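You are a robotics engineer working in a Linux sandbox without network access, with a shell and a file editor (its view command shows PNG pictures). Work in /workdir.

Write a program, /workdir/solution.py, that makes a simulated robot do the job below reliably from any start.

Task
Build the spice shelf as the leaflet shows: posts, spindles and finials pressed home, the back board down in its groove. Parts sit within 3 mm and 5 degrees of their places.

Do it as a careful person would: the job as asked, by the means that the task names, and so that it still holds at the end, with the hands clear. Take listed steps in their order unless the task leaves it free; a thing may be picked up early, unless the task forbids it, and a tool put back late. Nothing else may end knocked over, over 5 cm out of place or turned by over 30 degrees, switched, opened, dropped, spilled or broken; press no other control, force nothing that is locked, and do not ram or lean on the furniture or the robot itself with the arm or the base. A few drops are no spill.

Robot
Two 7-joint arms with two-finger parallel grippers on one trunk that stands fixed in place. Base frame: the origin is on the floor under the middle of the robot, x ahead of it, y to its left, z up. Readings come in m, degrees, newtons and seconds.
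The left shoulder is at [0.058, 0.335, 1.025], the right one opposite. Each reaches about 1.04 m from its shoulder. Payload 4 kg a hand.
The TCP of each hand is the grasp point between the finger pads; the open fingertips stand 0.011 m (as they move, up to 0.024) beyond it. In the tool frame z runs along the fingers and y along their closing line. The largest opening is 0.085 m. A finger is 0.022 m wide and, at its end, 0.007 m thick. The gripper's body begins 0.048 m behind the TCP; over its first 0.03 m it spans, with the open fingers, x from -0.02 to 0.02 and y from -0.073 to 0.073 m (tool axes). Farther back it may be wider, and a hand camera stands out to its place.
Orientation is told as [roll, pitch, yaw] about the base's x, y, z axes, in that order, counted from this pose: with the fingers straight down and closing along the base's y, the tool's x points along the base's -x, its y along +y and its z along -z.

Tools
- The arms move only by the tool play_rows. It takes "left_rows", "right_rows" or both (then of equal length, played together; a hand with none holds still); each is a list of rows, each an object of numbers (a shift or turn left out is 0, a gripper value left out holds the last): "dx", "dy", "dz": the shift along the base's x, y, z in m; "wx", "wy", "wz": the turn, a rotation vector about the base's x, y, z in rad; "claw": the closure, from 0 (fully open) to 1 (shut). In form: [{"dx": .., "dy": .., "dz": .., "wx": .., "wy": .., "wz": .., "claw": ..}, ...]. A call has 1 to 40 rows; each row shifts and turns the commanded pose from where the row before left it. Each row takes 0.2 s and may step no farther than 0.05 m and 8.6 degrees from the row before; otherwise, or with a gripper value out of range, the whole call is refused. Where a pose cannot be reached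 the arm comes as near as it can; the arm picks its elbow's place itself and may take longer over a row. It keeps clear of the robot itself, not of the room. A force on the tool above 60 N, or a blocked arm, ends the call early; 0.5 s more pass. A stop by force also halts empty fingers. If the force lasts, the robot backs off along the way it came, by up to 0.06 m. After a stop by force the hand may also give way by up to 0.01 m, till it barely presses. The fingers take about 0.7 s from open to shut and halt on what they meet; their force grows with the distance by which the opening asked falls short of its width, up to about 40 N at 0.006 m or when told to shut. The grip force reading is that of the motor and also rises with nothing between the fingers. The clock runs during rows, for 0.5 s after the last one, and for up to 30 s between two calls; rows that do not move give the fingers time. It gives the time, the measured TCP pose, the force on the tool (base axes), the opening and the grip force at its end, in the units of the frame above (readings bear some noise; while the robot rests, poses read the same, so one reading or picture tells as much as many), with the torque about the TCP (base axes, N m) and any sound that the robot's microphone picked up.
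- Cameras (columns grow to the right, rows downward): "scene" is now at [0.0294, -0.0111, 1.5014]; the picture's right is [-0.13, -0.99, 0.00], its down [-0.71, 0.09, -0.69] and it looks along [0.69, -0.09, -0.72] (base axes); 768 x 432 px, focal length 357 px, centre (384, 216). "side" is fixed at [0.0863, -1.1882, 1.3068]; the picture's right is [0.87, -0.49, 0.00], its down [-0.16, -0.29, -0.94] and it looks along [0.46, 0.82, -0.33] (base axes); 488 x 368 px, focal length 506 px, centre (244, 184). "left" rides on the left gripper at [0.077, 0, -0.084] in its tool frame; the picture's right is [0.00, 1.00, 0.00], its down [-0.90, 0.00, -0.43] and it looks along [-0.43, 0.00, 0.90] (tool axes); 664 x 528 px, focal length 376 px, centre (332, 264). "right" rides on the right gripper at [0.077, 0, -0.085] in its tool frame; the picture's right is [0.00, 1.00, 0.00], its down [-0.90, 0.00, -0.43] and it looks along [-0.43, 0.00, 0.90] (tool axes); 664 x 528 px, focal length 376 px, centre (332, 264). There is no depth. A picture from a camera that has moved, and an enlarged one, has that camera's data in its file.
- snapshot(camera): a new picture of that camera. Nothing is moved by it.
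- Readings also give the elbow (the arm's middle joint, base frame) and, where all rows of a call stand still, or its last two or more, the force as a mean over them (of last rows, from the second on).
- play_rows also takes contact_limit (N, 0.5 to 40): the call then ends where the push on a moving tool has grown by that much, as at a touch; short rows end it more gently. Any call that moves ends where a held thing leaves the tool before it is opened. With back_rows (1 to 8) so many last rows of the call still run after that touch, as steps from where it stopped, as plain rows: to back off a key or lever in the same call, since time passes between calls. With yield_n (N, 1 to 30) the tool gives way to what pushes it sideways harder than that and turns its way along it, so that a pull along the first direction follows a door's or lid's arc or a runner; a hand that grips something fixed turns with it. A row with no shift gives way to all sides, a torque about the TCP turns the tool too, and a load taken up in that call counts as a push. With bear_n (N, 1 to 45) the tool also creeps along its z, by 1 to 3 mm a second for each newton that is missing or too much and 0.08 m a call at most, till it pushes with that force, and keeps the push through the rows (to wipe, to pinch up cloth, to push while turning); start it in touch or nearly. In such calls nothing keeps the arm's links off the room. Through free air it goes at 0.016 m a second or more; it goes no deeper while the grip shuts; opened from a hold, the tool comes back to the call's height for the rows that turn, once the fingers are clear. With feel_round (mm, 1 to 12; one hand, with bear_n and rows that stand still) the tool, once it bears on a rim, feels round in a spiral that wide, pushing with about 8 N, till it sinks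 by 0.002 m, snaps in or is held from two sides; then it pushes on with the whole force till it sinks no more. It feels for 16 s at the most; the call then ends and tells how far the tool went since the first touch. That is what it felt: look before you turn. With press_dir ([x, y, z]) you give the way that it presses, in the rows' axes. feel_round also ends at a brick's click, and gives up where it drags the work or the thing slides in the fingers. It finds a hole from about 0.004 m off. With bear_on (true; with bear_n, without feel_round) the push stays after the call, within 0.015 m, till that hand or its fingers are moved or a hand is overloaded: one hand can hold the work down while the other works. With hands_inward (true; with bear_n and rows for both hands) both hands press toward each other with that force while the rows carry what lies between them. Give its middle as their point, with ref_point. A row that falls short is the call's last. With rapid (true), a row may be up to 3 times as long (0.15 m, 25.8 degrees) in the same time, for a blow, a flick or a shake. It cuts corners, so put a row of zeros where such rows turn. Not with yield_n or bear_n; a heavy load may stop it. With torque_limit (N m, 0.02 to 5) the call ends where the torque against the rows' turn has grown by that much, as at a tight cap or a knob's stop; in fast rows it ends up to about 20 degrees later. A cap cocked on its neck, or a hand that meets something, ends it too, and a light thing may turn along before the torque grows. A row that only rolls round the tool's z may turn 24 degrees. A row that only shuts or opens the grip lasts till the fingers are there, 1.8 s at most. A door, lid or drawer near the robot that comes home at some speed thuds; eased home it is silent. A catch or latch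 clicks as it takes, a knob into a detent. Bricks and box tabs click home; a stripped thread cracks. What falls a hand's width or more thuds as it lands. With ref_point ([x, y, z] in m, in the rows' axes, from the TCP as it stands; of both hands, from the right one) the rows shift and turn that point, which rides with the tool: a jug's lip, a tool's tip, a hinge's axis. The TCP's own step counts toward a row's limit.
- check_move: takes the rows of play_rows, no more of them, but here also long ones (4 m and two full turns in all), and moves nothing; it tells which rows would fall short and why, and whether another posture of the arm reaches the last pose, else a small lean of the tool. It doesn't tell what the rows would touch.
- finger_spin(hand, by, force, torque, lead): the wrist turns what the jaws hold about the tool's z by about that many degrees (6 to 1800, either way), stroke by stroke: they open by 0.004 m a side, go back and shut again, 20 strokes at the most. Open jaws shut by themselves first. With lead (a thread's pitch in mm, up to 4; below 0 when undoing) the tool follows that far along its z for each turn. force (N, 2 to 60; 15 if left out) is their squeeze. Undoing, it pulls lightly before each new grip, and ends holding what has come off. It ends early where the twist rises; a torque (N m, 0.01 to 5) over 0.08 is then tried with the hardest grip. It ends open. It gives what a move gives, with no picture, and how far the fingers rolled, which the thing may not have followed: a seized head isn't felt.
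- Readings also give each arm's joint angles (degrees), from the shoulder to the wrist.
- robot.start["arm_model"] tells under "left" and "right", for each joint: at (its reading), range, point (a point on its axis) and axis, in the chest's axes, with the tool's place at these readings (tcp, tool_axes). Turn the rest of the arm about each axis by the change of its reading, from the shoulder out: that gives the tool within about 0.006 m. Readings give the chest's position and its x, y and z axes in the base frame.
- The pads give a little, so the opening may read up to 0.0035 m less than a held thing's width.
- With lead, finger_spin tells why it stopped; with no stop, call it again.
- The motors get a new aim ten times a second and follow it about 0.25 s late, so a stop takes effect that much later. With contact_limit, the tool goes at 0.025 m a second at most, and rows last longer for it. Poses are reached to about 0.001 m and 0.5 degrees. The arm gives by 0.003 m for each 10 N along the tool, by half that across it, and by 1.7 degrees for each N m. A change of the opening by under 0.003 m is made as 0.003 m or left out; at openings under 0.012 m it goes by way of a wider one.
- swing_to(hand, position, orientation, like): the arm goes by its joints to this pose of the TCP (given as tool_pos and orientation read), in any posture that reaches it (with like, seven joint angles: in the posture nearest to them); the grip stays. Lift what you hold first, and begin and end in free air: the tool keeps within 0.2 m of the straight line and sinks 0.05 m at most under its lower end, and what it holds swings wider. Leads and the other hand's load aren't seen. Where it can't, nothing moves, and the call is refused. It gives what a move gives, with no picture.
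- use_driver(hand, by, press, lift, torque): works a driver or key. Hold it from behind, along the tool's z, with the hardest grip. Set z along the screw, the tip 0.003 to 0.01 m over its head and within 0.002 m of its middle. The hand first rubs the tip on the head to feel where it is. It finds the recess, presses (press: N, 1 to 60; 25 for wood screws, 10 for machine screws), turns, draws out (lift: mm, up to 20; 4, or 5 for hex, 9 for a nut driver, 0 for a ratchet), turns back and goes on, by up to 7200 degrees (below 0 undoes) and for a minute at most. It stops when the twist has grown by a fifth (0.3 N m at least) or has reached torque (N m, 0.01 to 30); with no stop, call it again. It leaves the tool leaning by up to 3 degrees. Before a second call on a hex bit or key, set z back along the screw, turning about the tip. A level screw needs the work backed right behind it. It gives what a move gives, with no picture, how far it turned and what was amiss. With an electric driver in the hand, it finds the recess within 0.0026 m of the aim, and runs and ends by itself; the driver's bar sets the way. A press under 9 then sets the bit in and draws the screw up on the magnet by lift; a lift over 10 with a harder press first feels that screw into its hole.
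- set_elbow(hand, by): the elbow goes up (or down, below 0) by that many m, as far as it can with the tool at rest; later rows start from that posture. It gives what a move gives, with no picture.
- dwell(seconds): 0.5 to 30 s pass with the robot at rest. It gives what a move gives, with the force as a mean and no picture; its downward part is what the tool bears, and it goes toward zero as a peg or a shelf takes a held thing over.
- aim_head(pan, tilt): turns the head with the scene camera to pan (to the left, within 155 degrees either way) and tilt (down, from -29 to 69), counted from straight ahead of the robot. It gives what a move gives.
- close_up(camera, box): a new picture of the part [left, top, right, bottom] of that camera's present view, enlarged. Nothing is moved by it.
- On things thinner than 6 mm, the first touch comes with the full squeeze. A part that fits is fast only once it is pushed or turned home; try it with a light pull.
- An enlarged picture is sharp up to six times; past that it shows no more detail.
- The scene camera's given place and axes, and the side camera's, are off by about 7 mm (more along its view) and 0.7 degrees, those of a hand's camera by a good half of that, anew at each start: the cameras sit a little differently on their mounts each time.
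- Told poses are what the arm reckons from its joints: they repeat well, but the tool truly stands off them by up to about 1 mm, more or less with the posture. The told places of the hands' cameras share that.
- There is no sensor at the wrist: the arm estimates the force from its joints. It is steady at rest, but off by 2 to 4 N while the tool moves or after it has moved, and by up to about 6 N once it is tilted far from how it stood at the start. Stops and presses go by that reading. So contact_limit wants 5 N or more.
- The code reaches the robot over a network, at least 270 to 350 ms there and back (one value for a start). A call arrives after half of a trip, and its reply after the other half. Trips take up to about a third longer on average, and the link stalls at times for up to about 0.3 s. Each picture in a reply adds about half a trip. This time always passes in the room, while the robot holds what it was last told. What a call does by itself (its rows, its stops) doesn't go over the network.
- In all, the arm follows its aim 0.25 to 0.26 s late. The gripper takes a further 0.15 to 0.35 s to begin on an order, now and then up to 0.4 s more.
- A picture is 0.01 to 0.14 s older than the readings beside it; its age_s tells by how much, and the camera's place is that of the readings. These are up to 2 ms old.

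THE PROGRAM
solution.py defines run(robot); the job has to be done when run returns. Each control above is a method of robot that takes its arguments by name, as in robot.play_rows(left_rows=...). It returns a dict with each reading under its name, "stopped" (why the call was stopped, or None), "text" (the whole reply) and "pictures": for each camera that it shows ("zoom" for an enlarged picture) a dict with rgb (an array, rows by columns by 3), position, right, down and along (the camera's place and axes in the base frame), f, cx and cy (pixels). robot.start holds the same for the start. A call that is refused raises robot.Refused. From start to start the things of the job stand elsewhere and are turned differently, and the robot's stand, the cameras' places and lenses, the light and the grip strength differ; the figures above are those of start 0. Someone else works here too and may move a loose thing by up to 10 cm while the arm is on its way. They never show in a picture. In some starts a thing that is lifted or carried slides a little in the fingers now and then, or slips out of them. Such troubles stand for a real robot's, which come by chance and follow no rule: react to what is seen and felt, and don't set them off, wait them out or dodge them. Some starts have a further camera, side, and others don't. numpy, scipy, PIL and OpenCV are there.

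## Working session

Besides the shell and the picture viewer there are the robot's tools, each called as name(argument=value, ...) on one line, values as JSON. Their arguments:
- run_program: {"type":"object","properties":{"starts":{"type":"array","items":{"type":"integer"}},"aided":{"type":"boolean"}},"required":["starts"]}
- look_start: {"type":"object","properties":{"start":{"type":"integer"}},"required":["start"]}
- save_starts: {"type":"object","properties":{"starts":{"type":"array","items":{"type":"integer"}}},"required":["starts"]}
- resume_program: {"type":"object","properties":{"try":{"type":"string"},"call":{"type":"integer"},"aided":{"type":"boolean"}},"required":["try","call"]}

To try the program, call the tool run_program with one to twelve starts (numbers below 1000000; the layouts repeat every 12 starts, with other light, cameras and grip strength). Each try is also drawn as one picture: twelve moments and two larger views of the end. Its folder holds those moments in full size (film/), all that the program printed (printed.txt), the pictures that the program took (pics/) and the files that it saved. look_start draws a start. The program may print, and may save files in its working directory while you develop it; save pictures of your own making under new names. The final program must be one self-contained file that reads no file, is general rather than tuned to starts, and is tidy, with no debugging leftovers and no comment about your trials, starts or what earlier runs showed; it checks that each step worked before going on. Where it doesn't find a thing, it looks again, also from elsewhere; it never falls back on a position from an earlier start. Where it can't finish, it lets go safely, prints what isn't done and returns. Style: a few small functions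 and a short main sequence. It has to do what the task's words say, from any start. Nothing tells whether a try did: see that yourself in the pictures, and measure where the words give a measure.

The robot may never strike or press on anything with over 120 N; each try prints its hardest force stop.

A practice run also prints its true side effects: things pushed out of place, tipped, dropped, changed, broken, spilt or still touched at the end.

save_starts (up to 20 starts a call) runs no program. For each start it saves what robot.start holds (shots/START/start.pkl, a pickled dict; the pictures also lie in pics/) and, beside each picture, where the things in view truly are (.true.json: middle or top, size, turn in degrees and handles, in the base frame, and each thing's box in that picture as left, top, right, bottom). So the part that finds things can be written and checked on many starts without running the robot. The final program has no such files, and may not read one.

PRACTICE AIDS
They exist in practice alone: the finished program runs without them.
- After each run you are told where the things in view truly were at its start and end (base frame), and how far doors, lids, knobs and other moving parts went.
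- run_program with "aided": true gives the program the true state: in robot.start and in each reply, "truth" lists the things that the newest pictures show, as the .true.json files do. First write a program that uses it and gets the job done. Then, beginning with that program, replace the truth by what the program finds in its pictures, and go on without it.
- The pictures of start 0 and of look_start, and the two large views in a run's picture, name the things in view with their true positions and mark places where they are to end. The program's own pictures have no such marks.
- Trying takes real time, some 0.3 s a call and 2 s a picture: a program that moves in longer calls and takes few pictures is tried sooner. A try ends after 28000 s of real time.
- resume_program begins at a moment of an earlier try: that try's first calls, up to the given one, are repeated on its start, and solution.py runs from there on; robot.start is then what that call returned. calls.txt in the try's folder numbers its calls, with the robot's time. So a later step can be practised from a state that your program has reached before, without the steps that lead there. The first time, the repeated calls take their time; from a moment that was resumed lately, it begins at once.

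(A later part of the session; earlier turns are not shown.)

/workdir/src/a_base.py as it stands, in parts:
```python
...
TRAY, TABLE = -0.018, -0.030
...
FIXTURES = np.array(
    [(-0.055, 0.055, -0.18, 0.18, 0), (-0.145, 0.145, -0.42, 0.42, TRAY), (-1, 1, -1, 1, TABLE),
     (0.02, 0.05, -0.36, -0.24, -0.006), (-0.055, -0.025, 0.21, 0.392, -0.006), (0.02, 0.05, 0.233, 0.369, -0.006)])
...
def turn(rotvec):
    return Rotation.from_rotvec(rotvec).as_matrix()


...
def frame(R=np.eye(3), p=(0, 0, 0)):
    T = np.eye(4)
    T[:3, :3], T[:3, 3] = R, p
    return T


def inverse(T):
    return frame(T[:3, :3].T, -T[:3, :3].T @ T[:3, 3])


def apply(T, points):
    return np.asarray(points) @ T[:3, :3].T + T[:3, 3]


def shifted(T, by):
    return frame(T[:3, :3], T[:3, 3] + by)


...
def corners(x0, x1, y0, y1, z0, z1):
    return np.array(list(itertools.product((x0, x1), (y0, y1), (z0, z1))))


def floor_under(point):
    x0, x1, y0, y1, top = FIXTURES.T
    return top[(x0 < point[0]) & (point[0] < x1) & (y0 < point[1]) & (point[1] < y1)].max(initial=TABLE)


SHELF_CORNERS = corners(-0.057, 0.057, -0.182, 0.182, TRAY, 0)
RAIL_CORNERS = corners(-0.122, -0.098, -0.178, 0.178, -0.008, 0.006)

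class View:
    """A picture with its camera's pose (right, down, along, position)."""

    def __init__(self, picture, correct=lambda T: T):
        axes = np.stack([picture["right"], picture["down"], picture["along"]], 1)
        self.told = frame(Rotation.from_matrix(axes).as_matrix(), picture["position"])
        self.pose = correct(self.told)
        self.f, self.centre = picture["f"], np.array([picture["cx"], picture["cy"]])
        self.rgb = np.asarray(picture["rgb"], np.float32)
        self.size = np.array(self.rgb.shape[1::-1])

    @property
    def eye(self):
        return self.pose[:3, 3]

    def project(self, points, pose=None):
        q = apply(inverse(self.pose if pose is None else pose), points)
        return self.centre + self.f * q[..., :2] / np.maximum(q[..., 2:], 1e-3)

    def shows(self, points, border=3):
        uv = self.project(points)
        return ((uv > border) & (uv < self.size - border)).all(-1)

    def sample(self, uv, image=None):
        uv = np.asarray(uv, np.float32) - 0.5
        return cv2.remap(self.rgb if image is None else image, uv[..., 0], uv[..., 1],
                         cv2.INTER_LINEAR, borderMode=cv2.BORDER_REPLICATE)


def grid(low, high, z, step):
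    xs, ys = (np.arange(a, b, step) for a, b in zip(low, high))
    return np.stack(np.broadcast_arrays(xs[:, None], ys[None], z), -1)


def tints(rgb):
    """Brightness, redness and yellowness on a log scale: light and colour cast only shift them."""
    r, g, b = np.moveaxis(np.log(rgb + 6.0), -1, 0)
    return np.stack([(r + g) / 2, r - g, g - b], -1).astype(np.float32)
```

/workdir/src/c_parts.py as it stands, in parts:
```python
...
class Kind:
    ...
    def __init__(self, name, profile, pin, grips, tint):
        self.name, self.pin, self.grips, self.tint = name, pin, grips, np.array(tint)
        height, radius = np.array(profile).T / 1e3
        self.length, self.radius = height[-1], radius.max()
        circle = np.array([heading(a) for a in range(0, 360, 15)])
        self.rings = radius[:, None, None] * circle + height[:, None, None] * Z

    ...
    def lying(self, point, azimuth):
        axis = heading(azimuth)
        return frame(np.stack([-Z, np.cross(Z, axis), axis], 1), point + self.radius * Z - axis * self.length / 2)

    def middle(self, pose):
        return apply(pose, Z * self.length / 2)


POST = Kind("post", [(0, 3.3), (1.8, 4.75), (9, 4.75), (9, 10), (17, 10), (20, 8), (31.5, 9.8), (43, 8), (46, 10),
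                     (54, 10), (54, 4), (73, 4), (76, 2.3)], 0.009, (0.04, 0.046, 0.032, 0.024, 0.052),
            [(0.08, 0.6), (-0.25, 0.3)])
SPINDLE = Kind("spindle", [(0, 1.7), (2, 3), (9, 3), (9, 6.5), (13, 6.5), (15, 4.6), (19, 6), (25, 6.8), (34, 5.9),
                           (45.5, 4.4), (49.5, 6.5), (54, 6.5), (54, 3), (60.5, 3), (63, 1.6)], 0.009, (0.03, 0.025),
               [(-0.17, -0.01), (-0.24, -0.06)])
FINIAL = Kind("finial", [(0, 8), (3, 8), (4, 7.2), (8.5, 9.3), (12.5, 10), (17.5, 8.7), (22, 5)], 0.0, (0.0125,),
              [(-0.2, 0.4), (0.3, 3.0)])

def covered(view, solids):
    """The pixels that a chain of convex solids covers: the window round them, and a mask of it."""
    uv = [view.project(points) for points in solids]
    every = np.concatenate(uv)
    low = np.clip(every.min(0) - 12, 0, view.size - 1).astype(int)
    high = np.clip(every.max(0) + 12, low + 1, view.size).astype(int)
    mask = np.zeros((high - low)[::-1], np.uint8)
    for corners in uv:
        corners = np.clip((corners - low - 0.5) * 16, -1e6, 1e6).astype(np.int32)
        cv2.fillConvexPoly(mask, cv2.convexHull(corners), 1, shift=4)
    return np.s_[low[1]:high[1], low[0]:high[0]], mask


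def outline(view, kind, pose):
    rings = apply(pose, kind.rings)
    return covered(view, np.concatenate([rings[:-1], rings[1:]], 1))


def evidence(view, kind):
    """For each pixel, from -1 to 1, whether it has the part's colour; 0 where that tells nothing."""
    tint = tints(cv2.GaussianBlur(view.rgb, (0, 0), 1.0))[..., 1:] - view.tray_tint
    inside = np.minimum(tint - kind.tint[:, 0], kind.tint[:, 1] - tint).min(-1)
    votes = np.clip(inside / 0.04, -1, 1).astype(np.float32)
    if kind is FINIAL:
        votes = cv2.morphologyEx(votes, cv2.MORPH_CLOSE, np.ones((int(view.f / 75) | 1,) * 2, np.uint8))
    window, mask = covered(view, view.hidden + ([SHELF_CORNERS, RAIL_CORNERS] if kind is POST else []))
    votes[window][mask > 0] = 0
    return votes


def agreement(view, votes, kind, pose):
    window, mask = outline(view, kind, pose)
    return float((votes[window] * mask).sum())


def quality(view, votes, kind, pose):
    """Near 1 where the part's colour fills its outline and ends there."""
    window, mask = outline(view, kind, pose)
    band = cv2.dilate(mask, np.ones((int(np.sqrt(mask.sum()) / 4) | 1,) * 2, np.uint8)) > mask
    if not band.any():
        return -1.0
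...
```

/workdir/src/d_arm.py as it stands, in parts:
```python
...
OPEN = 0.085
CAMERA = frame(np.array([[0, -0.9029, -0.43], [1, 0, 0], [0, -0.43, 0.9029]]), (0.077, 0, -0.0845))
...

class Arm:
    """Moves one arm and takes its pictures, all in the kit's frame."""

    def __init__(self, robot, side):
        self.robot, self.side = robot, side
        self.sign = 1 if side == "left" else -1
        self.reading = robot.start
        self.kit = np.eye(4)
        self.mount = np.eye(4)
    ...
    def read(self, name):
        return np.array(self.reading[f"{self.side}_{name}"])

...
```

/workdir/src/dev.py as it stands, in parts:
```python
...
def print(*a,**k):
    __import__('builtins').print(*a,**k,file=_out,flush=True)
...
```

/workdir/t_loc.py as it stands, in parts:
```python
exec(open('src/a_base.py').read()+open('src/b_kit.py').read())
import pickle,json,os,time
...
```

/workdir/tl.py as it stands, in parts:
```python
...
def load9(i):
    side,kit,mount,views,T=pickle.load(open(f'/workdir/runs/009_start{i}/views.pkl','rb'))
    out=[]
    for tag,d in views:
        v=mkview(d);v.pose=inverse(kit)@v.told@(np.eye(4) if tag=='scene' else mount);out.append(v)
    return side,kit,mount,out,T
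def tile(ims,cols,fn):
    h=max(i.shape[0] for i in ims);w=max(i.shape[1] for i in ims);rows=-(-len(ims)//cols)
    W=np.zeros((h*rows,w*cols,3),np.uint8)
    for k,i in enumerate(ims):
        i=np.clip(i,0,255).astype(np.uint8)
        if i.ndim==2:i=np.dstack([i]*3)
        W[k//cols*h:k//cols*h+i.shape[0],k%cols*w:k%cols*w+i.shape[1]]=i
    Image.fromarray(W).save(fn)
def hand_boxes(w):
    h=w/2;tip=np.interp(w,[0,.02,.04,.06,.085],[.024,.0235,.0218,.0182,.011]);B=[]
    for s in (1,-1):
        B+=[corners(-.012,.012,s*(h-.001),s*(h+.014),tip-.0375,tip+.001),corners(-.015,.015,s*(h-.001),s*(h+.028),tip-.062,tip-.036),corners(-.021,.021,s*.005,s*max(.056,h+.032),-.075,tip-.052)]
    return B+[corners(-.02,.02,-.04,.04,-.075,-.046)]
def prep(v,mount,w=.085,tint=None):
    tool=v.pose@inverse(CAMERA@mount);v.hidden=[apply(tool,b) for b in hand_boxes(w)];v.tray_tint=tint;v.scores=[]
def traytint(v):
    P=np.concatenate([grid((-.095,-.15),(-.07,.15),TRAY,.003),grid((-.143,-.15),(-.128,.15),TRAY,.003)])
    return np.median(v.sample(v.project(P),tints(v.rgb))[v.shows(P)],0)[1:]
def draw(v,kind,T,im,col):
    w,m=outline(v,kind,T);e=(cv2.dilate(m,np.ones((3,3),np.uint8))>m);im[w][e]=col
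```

View /tmp/m1.png

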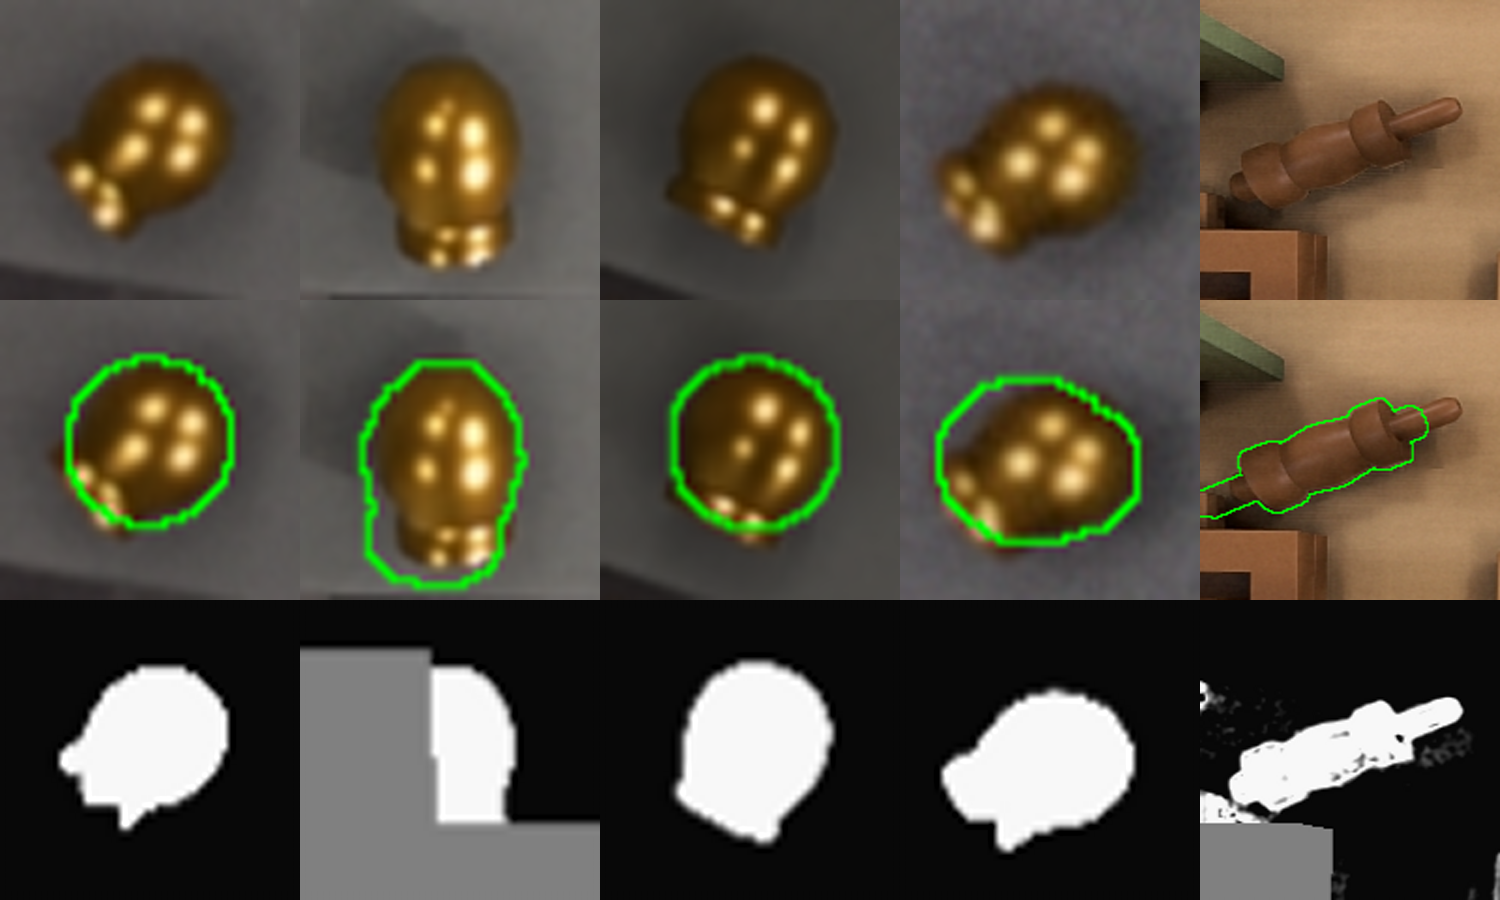

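```bash
cd /workdir && python3 - <<'E'
s=open('src/c_parts.py').read()
i=s.index('def covered(')
s=s[:i]+'''def covered(view, solids):
    """The pixels that some convex solids cover: the window round them, and a mask of it."""
    uv = view.project(solids)
    low = np.clip(uv.min((0, 1)) - 12, 0, view.size - 2).astype(int)
    high = np.clip(uv.max((0, 1)) + 12, low + 2, view.size).astype(int)
    mask = np.zeros((high - low)[::-1], np.uint8)
    for points in np.clip((uv - low - 0.5) * 16, -1e6, 1e6).astype(np.int32):
        cv2.fillConvexPoly(mask, cv2.convexHull(points), 1, shift=4)
    return np.s_[low[1]:high[1], low[0]:high[0]], mask


def slopes(image, blur):
    """Each pixel's squared slope, and the cosine and sine of twice its direction times that."""
    image = cv2.GaussianBlur(image.astype(np.float32), (0, 0), blur)
    gx, gy = (np.atleast_3d(cv2.Sobel(image, -1, *order, scale=1 / 8)) for order in ((1, 0), (0, 1)))
    xx, yy, xy = ((a * b).sum(-1) for a, b in ((gx, gx), (gy, gy), (gx, gy)))
    return xx + yy, np.stack([xx - yy, 2 * xy], -1)


class Evidence:
    """What a picture says for and against a part at a pose: by its colour and by its outline."""

    def __init__(self, view, kind):
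        self.view, self.kind = view, kind
        tint = tints(cv2.GaussianBlur(view.rgb, (0, 0), 1.0))[..., 1:] - view.tray_tint
        inside = np.minimum(tint - kind.tint[:, 0], kind.tint[:, 1] - tint).min(-1)
        self.votes = np.clip(inside / 0.04, -1, 1).astype(np.float32)
        if kind is FINIAL:
            self.votes = cv2.morphologyEx(self.votes, cv2.MORPH_CLOSE, np.ones((int(view.f / 75) | 1,) * 2))
        if kind is POST:
            window, mask = covered(view, OAK)
            self.votes[window][mask > 0] = 0
        self.votes[view.hidden & (self.votes < 0)] = 0
        power, directions = slopes(tints(view.rgb) * (1, 2, 1), 1.2)
        self.edges = directions / (cv2.dilate(power, np.ones((5, 5))) + 0.015 ** 2)[..., None]

    def outline(self, pose):
        rings = apply(pose, self.kind.rings)
        return covered(self.view, np.concatenate([rings[:-1], rings[1:]], 1))

    def terms(self, pose):
        """The sum of the colour votes and the length of outline that lies on edges; the most of both."""
        window, mask = self.outline(pose)
        power, directions = slopes(mask, 1.2)
        length = np.sqrt(power)
        along = (directions * self.edges[window]).sum(-1) / (length + 1e-3)
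        return np.array([[(self.votes[window] * mask).sum(), along.sum()], [mask.sum(), length.sum()]])

    def score(self, pose):
        middle = self.kind.middle(pose)
        weight = 0.004 * self.view.f / np.linalg.norm(middle - self.view.eye)
        return self.terms(pose)[0] @ (1, weight)

    def quality(self, pose):
        found, most = self.terms(pose)
        return found / (most + 1)

    def refine(self, pose):
        """Slides and turns a part on its floor till it fits best."""
        steps = np.r_[np.zeros((1, 3)), np.diag([0.002, 0.002, 0.003 / self.kind.length])]
        for size in (1, 0.3):
            fit = minimize(lambda v: -self.score(nudged(self.kind, pose, *v)), np.zeros(3), method="Nelder-Mead",
                           options={"initial_simplex": steps * size, "maxfev": 45})
            pose = nudged(self.kind, pose, *fit.x)
        return pose


def nudged(kind, pose, dx, dy, spin=0.0):
    middle = kind.middle(pose)
    return frame(turn(spin * Z), middle + (dx, dy, 0)) @ shifted(pose, -middle)


def resting(view, pixel, kind):
    """How a part stands, and how it can lie, if a pixel shows its middle."""
    ray = view.pose[:3, :3] @ np.r_[(pixel - view.centre) / view.f, 1]

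    def foot(rise):
        for level in sorted(set(FIXTURES[:, 4]), reverse=True):
            point = view.eye + ray * (level + rise - view.eye[2]) / ray[2] - rise * Z
            if floor_under(point) >= level:
                break
        return point

    return (kind.standing(foot(kind.length / 2 - kind.pin)),
            [kind.lying(foot(kind.radius), azimuth) for azimuth in range(0, 360, 15)])


def detect(view, kind):
    """The poses of all the parts of a kind that a picture shows."""
    evidence, found = Evidence(view, kind), []
    radius = view.f * kind.radius / (view.eye[2] - TRAY)
    blobs = cv2.GaussianBlur(np.maximum(evidence.votes, 0), (0, 0), radius)
    for _ in range(10):
        row, column = np.unravel_index(blobs.argmax(), blobs.shape)
        if blobs[row, column] < 0.25:
            break
        cv2.circle(blobs, (int(column), int(row)), int(3 * radius), 0, -1)
        standing, lying = resting(view, np.array([column, row]) + 0.5, kind)
        lying = max(lying, key=evidence.score)
        if lying[0, 3] > 0.22 or max(evidence.quality(standing)[0], evidence.quality(lying)[0]) < 0.2:
            continue
        spins = np.radians([0, 180] if kind.pin else [0, 90, 180, 270])
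        seeds = [standing] + [nudged(kind, lying, 0, 0, spin) for spin in spins]
        pose = max(map(evidence.refine, seeds), key=evidence.score)
        colour, edge = evidence.quality(pose)
        view.scores.append((kind.name, (colour, edge), pose))
        if colour > 0.4 and edge > 0.25:
            found.append(pose)
            window, mask = evidence.outline(pose)
            evidence.votes[window][mask > 0] = -1
            blobs[window][cv2.dilate(mask, np.ones((int(2 * radius),) * 2)) > 0] = 0
    return found
'''
open('src/c_parts.py','w').write(s)
s=open('src/a_base.py').read()
i=s.index('SHELF_CORNERS =');j=s.index('class View:')
s=s[:i]+'''OAK = np.array([corners(-0.057, 0.057, -0.182, 0.182, TRAY, 0), corners(-0.122, -0.098, -0.178, 0.178, -0.008, 0.006)])


'''+s[j:]
open('src/a_base.py','w').write(s)
s=open('src/d_arm.py').read()
s=s.replace('''class Arm:''','''def fingertip(width):
    return np.interp(width, [0, 0.02, 0.04, 0.06, OPEN], [0.024, 0.0235, 0.0218, 0.0182, 0.011])


def hand_balls(width):
    """Balls (x, y, z, radius) in the tool's frame that take in the hand; the larger ones with room to spare."""
    h, tip = width / 2, fingertip(width)
    half = [(x, y, tip, 0) for x in np.linspace(-0.011, 0.011, 4) for y in (h, h + 0.007)]
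    half += [(x, h + 0.0065, tip - z, 0.0065) for x in (-0.0055, 0.0055) for z in (0.011, 0.019, 0.027, 0.035)]
    half += [(0, h + 0.014, tip - 0.05, 0.017), (0, max(0.035, h + 0.012), tip - 0.072, 0.024), (0, 0.035, -0.08, 0.024),
             (0, 0.013, -0.07, 0.022), (0.055, 0.027, -0.152, 0.028)]
    middle = [(0, 0, -0.105, 0.044), (-0.04, 0, -0.097, 0.03), (0.08, 0, -0.092, 0.03)]
    middle += [(0, 0, -z, 0.055) for z in np.arange(0.15, 0.34, 0.045)]
    return np.r_[half, np.multiply(half, (1, -1, 1, 1)), middle]


def hand_mask(view, tool, width):
    """The pixels of a hand's own picture that its fingers may cover."""
    mask, balls = np.zeros(view.rgb.shape[:2], np.uint8), hand_balls(width)
    balls = balls[(balls[:, 2] > -0.075)]
    points = apply(tool, balls[:, :3])
    for point, uv, radius in zip(points, view.project(points), balls[:, 3]):
        size = view.f * max(radius, 0.003) / np.linalg.norm(point - view.eye)
        cv2.circle(mask, (int(uv[0]), int(uv[1])), int(1.2 * size), 1, -1)
    return mask > 0


class Arm:''')
open('src/d_arm.py','w').write(s)
s=open('tl.py').read()
s=s[:s.index('def hand_boxes')]+'''def prep(v,mount,w=.085,tint=None):
    v.hidden=hand_mask(v,v.pose@inverse(CAMERA@mount),w);v.tray_tint=tint;v.scores=[]
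def traytint(v):
    P=np.concatenate([grid((-.095,-.15),(-.07,.15),TRAY,.003),grid((-.143,-.15),(-.128,.15),TRAY,.003)])
    return np.median(v.sample(v.project(P),tints(v.rgb))[v.shows(P)],0)[1:]
def draw(v,kind,T,im,col):
    r=apply(T,kind.rings);w,m=covered(v,np.concatenate([r[:-1],r[1:]],1));e=(cv2.dilate(m,np.ones((3,3),np.uint8))>m);im[w][e]=col
KINDS={'post':POST,'finial':FINIAL,'spindle':SPINDLE}
'''
open('tl.py','w').write(s)
E
cat > /tmp/t.py <<'E'
exec(open('/workdir/tl.py').read())
ims=[]
for i in range(12):
    side,kit,mount,V,T=load9(i);tt=traytint(V[2])
    tr={k:[apply(inverse(kit),t['centre']) for t in T[0]+T[-1] if k in t['name']] for k in('post','finial','spindle')}
    for j,v in enumerate(V[5:]):
        prep(v,mount,tint=tt);im=v.rgb.copy();t0=time.time()
        for k in (POST,FINIAL,SPINDLE):
            for P in detect(v,k): draw(v,k,P,im,(0,255,0))
        s=''
        for n,q,P in v.scores:
            k=KINDS[n];m=k.middle(P);d=min([np.linalg.norm((m-t)[:2]) for t in tr[n]]+[.999])
            if q[1]>.15 or d<.01: s+=' %s%s %.2f/%.2f(%.0f)'%(n[0],'S' if P[2,2]>.9 else 'L',*q,d*1000)
        print(i,j,'%.1fs'%(time.time()-t0),s)
        if j==0 and i in(0,2,4,9): im[v.hidden]+=30;ims.append(im)
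tile(ims,2,'/tmp/m1.png')
E
python3 /tmp/t.py
```

```text
0 0 1.6s  fS 0.79/0.47(0) fS 0.76/0.39(1)
0 1 1.8s  pL 0.88/0.43(1) pL 0.77/0.44(1) pL 0.37/0.20(81) pL 0.31/0.16(73) fS 0.76/0.44(0) sL 0.93/0.16(376) sL 0.95/0.22(414)
0 2 2.2s  pL 0.91/0.47(0) pL 0.79/0.45(0) pL 0.45/0.19(77) pL 0.41/0.17(59) fS 0.82/0.51(0)
1 0 1.7s  pL 0.60/0.43(1) pL 0.37/0.30(389) fS 0.87/0.51(1) fS 0.80/0.50(1) sL 0.91/0.19(364) sL 0.81/0.17(394) sL 0.92/0.17(520)
1 1 1.8s  pL 0.84/0.45(1) pL 0.88/0.42(1) fS 0.83/0.49(1) fS 0.72/0.48(1) sS 0.77/0.23(446)
1 2 2.1s  pL 0.93/0.45(1) pL 0.83/0.47(0) pL 0.34/0.17(91) pL 0.28/0.17(63) fS 0.86/0.53(1)
2 0 1.6s  pL 0.78/0.43(1) fS 0.78/0.46(0) fL 0.55/0.25(420) sL 0.92/0.16(575) sL 0.96/0.17(384)
2 1 1.6s  pL 0.91/0.49(1) pL 0.72/0.46(1) fS 0.77/0.43(2) fS 0.82/0.47(0)
2 2 1.7s  pL 0.85/0.43(1) pL 0.67/0.48(0) pL 0.25/0.17(90) fS 0.84/0.50(0) sL 1.00/0.17(534) sL 1.00/0.15(499)
3 0 1.6s  pL 0.68/0.38(0) fS 0.86/0.50(1) fS 0.82/0.50(0) sL 0.95/0.18(363) sL 0.96/0.16(375) sL 0.85/0.16(514) sL 0.96/0.16(375)
3 1 1.9s  pL 0.87/0.40(1) pL 0.81/0.40(1) pL 0.41/0.19(54) pL 0.32/0.18(59) fS 0.81/0.47(1) fS 0.87/0.48(0) sL 0.78/0.32(450)
3 2 2.2s  pL 0.90/0.42(0) pL 0.78/0.38(1) pL 0.55/0.18(53) pL 0.52/0.16(64) pL 0.46/0.17(59) fS 0.74/0.43(0) fS 0.90/0.50(0)
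4 0 1.6s  fS 0.87/0.49(1) fL 0.66/0.49(0) sL 0.98/0.27(358) sL 0.89/0.15(388)
4 1 2.0s  pL 0.80/0.42(1) pL 0.80/0.44(7) pL 0.43/0.21(86) pL 0.41/0.19(100) pL 0.34/0.20(117) fL 0.65/0.49(1) fS 0.83/0.47(1) sL 0.81/0.17(705)
4 2 2.3s  pL 0.80/0.44(1) pL 0.82/0.49(2) pL 0.65/0.21(84) pL 0.63/0.16(98) pL 0.56/0.19(115) fS 0.89/0.50(2)
5 0 1.6s  pL 0.35/0.24(433) fS 0.85/0.48(2) fS 0.83/0.48(2) sL 0.88/0.16(465)
5 1 1.6s  pL 0.77/0.43(1) pL 0.65/0.45(1) fS 0.84/0.48(2) fS 0.83/0.46(2) sS 0.96/0.26(578) sL 0.92/0.15(499)
5 2 1.7s  pL 0.81/0.45(1) pL 0.71/0.47(1) pL 0.29/0.15(79) fS 0.90/0.49(2) fS 0.89/0.50(2)
6 0 1.6s  pL 0.18/0.33(350) fS 0.71/0.44(1) fS 0.69/0.44(1)
6 1 1.7s  pL 0.68/0.48(1) pL 0.68/0.45(0) fS 0.73/0.42(0) fS 0.74/0.34(1) sL 0.91/0.15(441)
6 2 1.8s  pL 0.72/0.49(1) pL 0.70/0.47(0) fS 0.82/0.46(1) sL 0.87/0.30(488) sL 0.34/0.16(363) sL 0.68/0.16(439)
7 0 1.5s  fS 0.76/0.46(1) fS 0.76/0.46(1) sL 0.99/0.15(454) sL 0.84/0.19(542) sL 0.97/0.17(451) sL 0.69/0.22(87)
7 1 1.4s  pL 0.80/0.47(1) pL 0.69/0.45(1) fS 0.74/0.47(0) fS 0.77/0.47(1)
7 2 1.7s  pL 0.86/0.47(1) pL 0.72/0.50(1) pL 0.45/0.17(82) pL 0.38/0.18(70) fS 0.85/0.50(1) fS 0.65/0.38(0)
8 0 1.7s  fS 0.82/0.47(1) fS 0.77/0.45(0) sL 0.94/0.15(377) sL 0.95/0.17(366) sL 0.91/0.17(529)
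8 1 2.0s  pL 0.87/0.46(0) pL 0.88/0.44(1) pL 0.60/0.17(56) pL 0.53/0.20(60) pL 0.49/0.18(72) fS 0.82/0.47(0) fS 0.74/0.31(1) sL 0.93/0.16(431) sL 0.89/0.23(452) sL 0.85/0.25(466)
8 2 2.0s  pL 0.91/0.45(1) pL 0.91/0.46(0) pL 0.68/0.17(52) pL 0.63/0.20(56) pL 0.59/0.16(69) fS 0.83/0.48(0)
9 0 1.7s  pL 0.25/0.31(355) fS 0.84/0.49(1) fS 0.64/0.37(2) sL 0.77/0.18(361) sL 0.79/0.16(367) sL 0.72/0.17(519)
9 1 1.9s  pL 0.86/0.43(2) pL 0.82/0.44(2) pL 0.41/0.18(29) fS 0.73/0.43(0)
9 2 2.0s  pL 0.72/0.32(13) pL 0.79/0.43(2) pL 0.48/0.17(26) fS 0.77/0.47(1) sL 0.74/0.16(402) sL 0.47/0.35(412)
10 0 1.8s  pL 0.72/0.37(2) pL 0.23/0.29(360) fS 0.85/0.47(2) fS 0.78/0.45(1) sL 0.82/0.17(360)
10 1 1.7s  pL 0.84/0.40(1) pL 0.74/0.43(1) fS 0.74/0.49(1) fS 0.83/0.49(1)
10 2 1.7s  pL 0.83/0.41(1) pL 0.76/0.45(2) fS 0.89/0.51(1) sL 0.49/0.23(393) sL 0.48/0.26(393)
11 0 1.6s  pL 0.23/0.29(344) fS 0.82/0.46(1) fS 0.80/0.48(1)
11 1 1.8s  pL 0.89/0.44(0) pL 0.84/0.44(1) pL 0.28/0.20(68) fS 0.81/0.47(1) fS 0.83/0.46(1) sL 0.77/0.17(688)
11 2 2.0s  pL 0.84/0.29(13) pL 0.81/0.45(1) pL 0.45/0.17(71) pL 0.44/0.18(71) fS 0.97/0.51(1) fS 0.89/0.50(1)
```

View /tmp/m1.png

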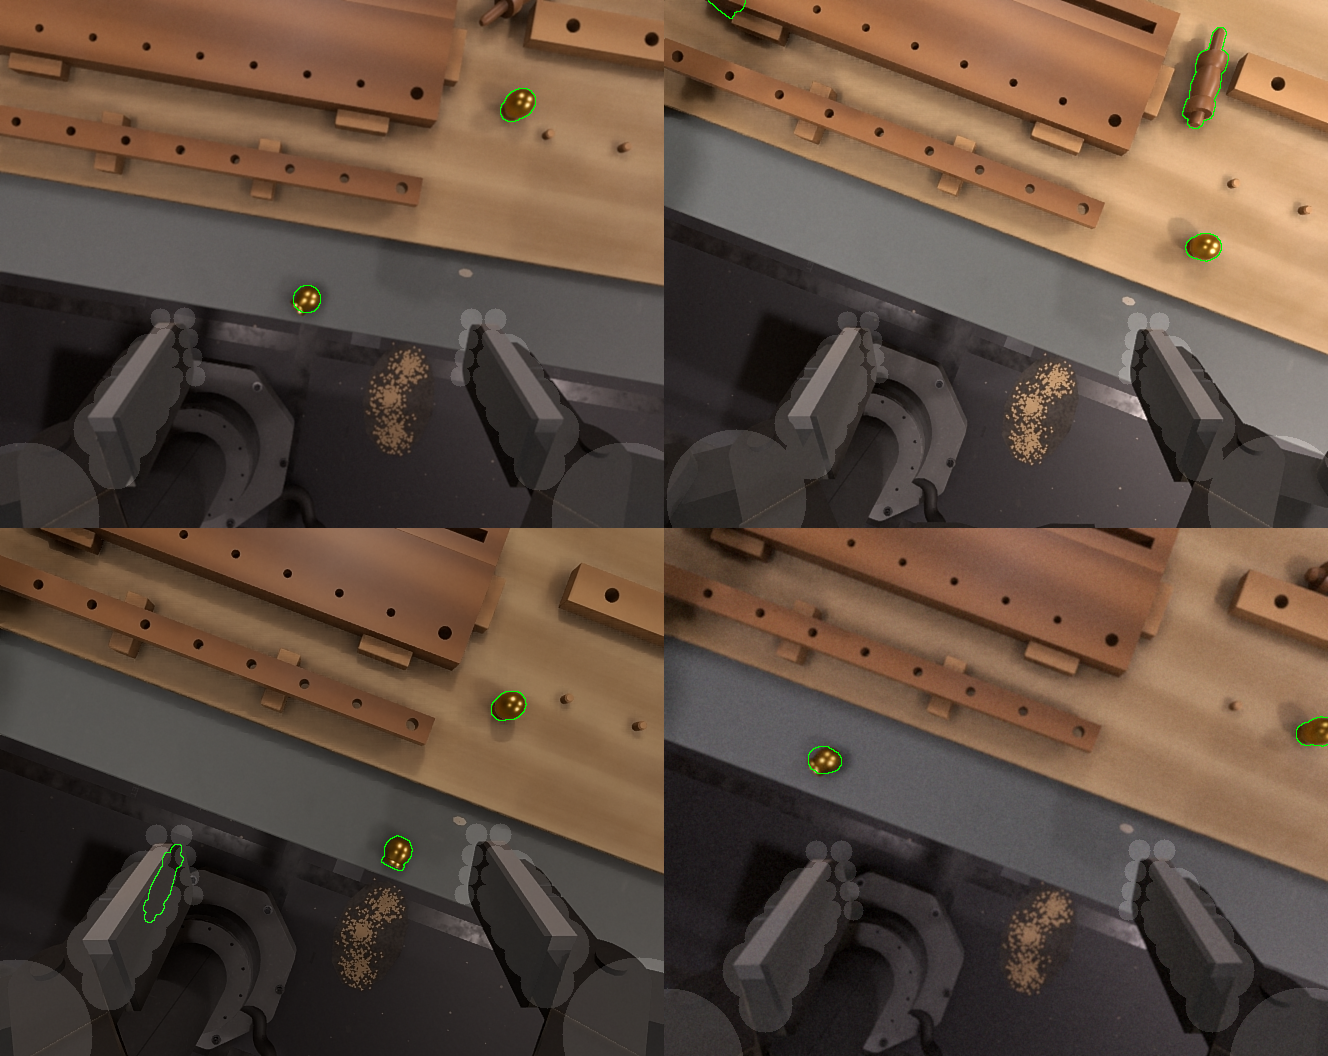

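```bash
cd /workdir && python3 - <<'E'
s=open('src/c_parts.py').read()
s=s.replace('''        circle = np.array(''','''        along = np.linspace(0, self.length, 200)
        self.centre = np.average(along, weights=np.interp(along, height, radius) ** 2)
        circle = np.array(''')
s=s.replace("axis * self.length / 2)","axis * self.centre)").replace("apply(pose, Z * self.length / 2)","apply(pose, Z * self.centre)").replace("foot(kind.length / 2 - kind.pin)","foot(kind.centre - kind.pin)")
s=s.replace('''    mask = np.zeros((high - low)[::-1], np.uint8)
    for points in np.clip((uv - low - 0.5) * 16, -1e6, 1e6).astype(np.int32):
        cv2.fillConvexPoly(mask, cv2.convexHull(points), 1, shift=4)
    return np.s_[low[1]:high[1], low[0]:high[0]], mask
''','''    fine = np.zeros(4 * (high - low)[::-1], np.uint8)
    for points in np.clip(4 * (uv - low), -3e4, 3e4).astype(np.int32):
        cv2.fillConvexPoly(fine, cv2.convexHull(points), 255)
    mask = cv2.resize(fine, tuple((high - low).tolist()), interpolation=cv2.INTER_AREA)
    return np.s_[low[1]:high[1], low[0]:high[0]], mask / np.float32(255)
''')
s=s.replace("weight = 0.004 *","weight = 0.012 *")
s=s.replace("self.votes[view.hidden & (self.votes < 0)] = 0","self.votes[view.hidden & ((self.votes < 0) | (kind is SPINDLE))] = 0")
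s=s.replace("if colour > 0.4 and edge > 0.25:","if colour > 0.4 and edge > 0.33:")
open('src/c_parts.py','w').write(s)
s=open('tl.py').read()
s=s.replace("e=(cv2.dilate(m,np.ones((3,3),np.uint8))>m)","m=(m>.5).astype(np.uint8);e=(cv2.dilate(m,np.ones((3,3),np.uint8))>m)")
open('tl.py','w').write(s)
E
sed -i 's/m=k.middle(P);d=/m=apply(P,Z*k.length\/2);d=/; s/q\[1\]>.15/q[1]>.24/' /tmp/t.py; python3 /tmp/t.py
```

```text
0 0 1.6s  fS 0.86/0.50(1) fL 0.58/0.48(0)
0 1 1.6s  pL 0.91/0.45(0) pL 0.81/0.46(1) fS 0.85/0.50(0)
0 2 1.8s  pL 0.94/0.49(0) pL 0.83/0.48(1) fS 0.88/0.55(0)
1 0 1.6s  pL 0.61/0.44(1) pL 0.32/0.31(374) fS 0.92/0.53(1) fS 0.86/0.52(1)
1 1 1.7s  pL 0.88/0.47(1) pL 0.90/0.44(1) fS 0.88/0.53(1) fS 0.80/0.53(1) sL 0.24/0.26(463)
1 2 1.1s  pL 0.95/0.48(1) pL 0.86/0.49(1) fS 0.91/0.55(1) sL 0.62/0.50(395)
2 0 1.5s  pL 0.81/0.45(1) fS 0.84/0.49(0)
2 1 1.6s  pL 0.93/0.51(1) pL 0.76/0.48(0) fL 0.67/0.52(1) fS 0.89/0.53(1)
2 2 1.4s  pL 0.87/0.47(1) pL 0.70/0.52(1) fS 0.90/0.54(0)
3 0 1.5s  pL 0.71/0.39(0) fS 0.93/0.52(1) fS 0.90/0.52(0)
3 1 1.7s  pL 0.90/0.42(1) pL 0.84/0.42(1) fS 0.88/0.52(1) fS 0.93/0.53(1) sL 0.79/0.31(450) sL 0.79/0.30(450) sL 0.69/0.30(428) sL 0.73/0.32(409)
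3 2 2.3s  pL 0.92/0.44(0) pL 0.80/0.40(1) pL 0.31/0.25(60) fS 0.73/0.44(0) fS 0.95/0.56(0)
4 0 1.7s  pL 0.27/0.32(378) fS 0.92/0.52(1) fL 0.74/0.53(1) sL 0.42/0.27(334)
4 1 2.3s  pL 0.82/0.44(1) pL 0.79/0.28(26) pL 0.79/0.46(1) fL 0.71/0.54(1) fS 0.90/0.52(1)
4 2 1.2s  pL 0.81/0.46(2) pL 0.85/0.51(2) pL 0.44/0.25(95) fS 0.95/0.54(1)
5 0 1.4s  pL 0.37/0.32(436) fS 0.90/0.50(1) fS 0.90/0.51(2)
5 1 1.5s  pL 0.83/0.45(1) pL 0.70/0.47(1) fS 0.91/0.53(2) fS 0.91/0.51(2) sS 0.92/0.28(573)
5 2 1.7s  pL 0.86/0.47(1) pL 0.74/0.49(1) fS 0.95/0.53(2) fS 0.94/0.53(2)
6 0 1.4s  fS 0.79/0.48(1) fS 0.76/0.49(1)
6 1 1.4s  pL 0.72/0.50(1) pL 0.73/0.47(0) fS 0.80/0.47(0) fS 0.77/0.39(1)
6 2 1.1s  pL 0.75/0.52(1) pL 0.74/0.50(0) fS 0.87/0.51(1) sL 0.86/0.30(491) sL 0.85/0.31(485) sL 0.85/0.30(491) sL 0.85/0.29(491) sL 0.64/0.31(443)
7 0 1.2s  fS 0.84/0.50(0) fS 0.84/0.51(1)
7 1 1.1s  pL 0.85/0.51(1) pL 0.73/0.48(1) fS 0.82/0.53(0) fS 0.84/0.51(1) sL 0.61/0.29(546)
7 2 1.5s  pL 0.90/0.51(1) pL 0.75/0.53(1) fS 0.91/0.54(1) fS 0.70/0.41(0) sS 0.67/0.26(546) sS 0.67/0.25(546)
8 0 1.7s  fS 0.89/0.50(1) fS 0.85/0.49(0)
8 1 1.9s  pL 0.92/0.47(0) pL 0.91/0.46(1) fS 0.89/0.52(0) fS 0.78/0.35(0) sL 0.79/0.26(487)
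8 2 2.2s  pL 0.94/0.47(1) pL 0.93/0.48(0) fS 0.89/0.53(0)
9 0 1.6s  pL 0.30/0.34(371) fS 0.86/0.52(1) fL 0.53/0.48(3)
9 1 1.6s  pL 0.89/0.45(1) pL 0.86/0.47(2) fS 0.81/0.48(1)
9 2 1.2s  pL 0.89/0.48(1) pL 0.82/0.46(2) fS 0.83/0.52(1) sL 0.49/0.33(412)
10 0 1.7s  pL 0.75/0.39(2) pL 0.21/0.29(366) fS 0.92/0.50(2) fS 0.85/0.47(1)
10 1 1.6s  pL 0.87/0.43(1) pL 0.77/0.45(2) fS 0.82/0.53(1) fS 0.92/0.53(1)
10 2 1.0s  pL 0.86/0.44(1) pL 0.79/0.47(1) fS 0.94/0.53(1) sL 0.49/0.24(393)
11 0 1.6s  pL 0.31/0.36(361) fS 0.90/0.50(1) fS 0.88/0.51(1)
11 1 1.9s  pL 0.92/0.46(0) pL 0.87/0.46(1) fS 0.88/0.51(1) fS 0.90/0.51(0)
11 2 1.9s  pL 0.93/0.46(0) pL 0.84/0.47(1) fS 0.97/0.52(1) fS 0.94/0.53(1)
```

```bash
cd /workdir && cat > /tmp/t.py <<'E'
exec(open('/workdir/tl.py').read())
side,kit,mount,V,T=load9(2)
B=[(-.055,.055,-.18,.18,0),(.02,.05,-.36,-.24,-.006),(.055,.065,-.145,-.105,-.006),(-.065,-.055,-.145,-.105,-.006),(-.02,.02,-.19,-.18,-.006),(.09,.13,-.132,-.108,.002),(-.13,-.09,-.066,-.054,.002),(-.046,-.038,-.274,-.266,-.009),(-.046,-.038,-.334,-.326,-.009),(-.12,-.1,-.176,.176,.006),(.106,.114,-.165,.165,.042)]
ims=[]
for v in (V[3],V[4],V[7]):
    S=1.5;im=cv2.resize(np.clip(v.rgb,0,255).astype(np.uint8),None,fx=S,fy=S,interpolation=cv2.INTER_CUBIC)
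    for x0,x1,y0,y1,z in B:
        P=np.array([(x0,y0,z),(x1,y0,z),(x1,y1,z),(x0,y1,z)]);cv2.polylines(im,[((v.project(P)*S-.5)*16).astype(np.int32)],True,(0,255,0),1,cv2.LINE_AA,4)
    ims.append(im[:620])
tile(ims[1:],2,'/tmp/m1.png')
E
python3 /tmp/t.py
```

```text
(no output)
```

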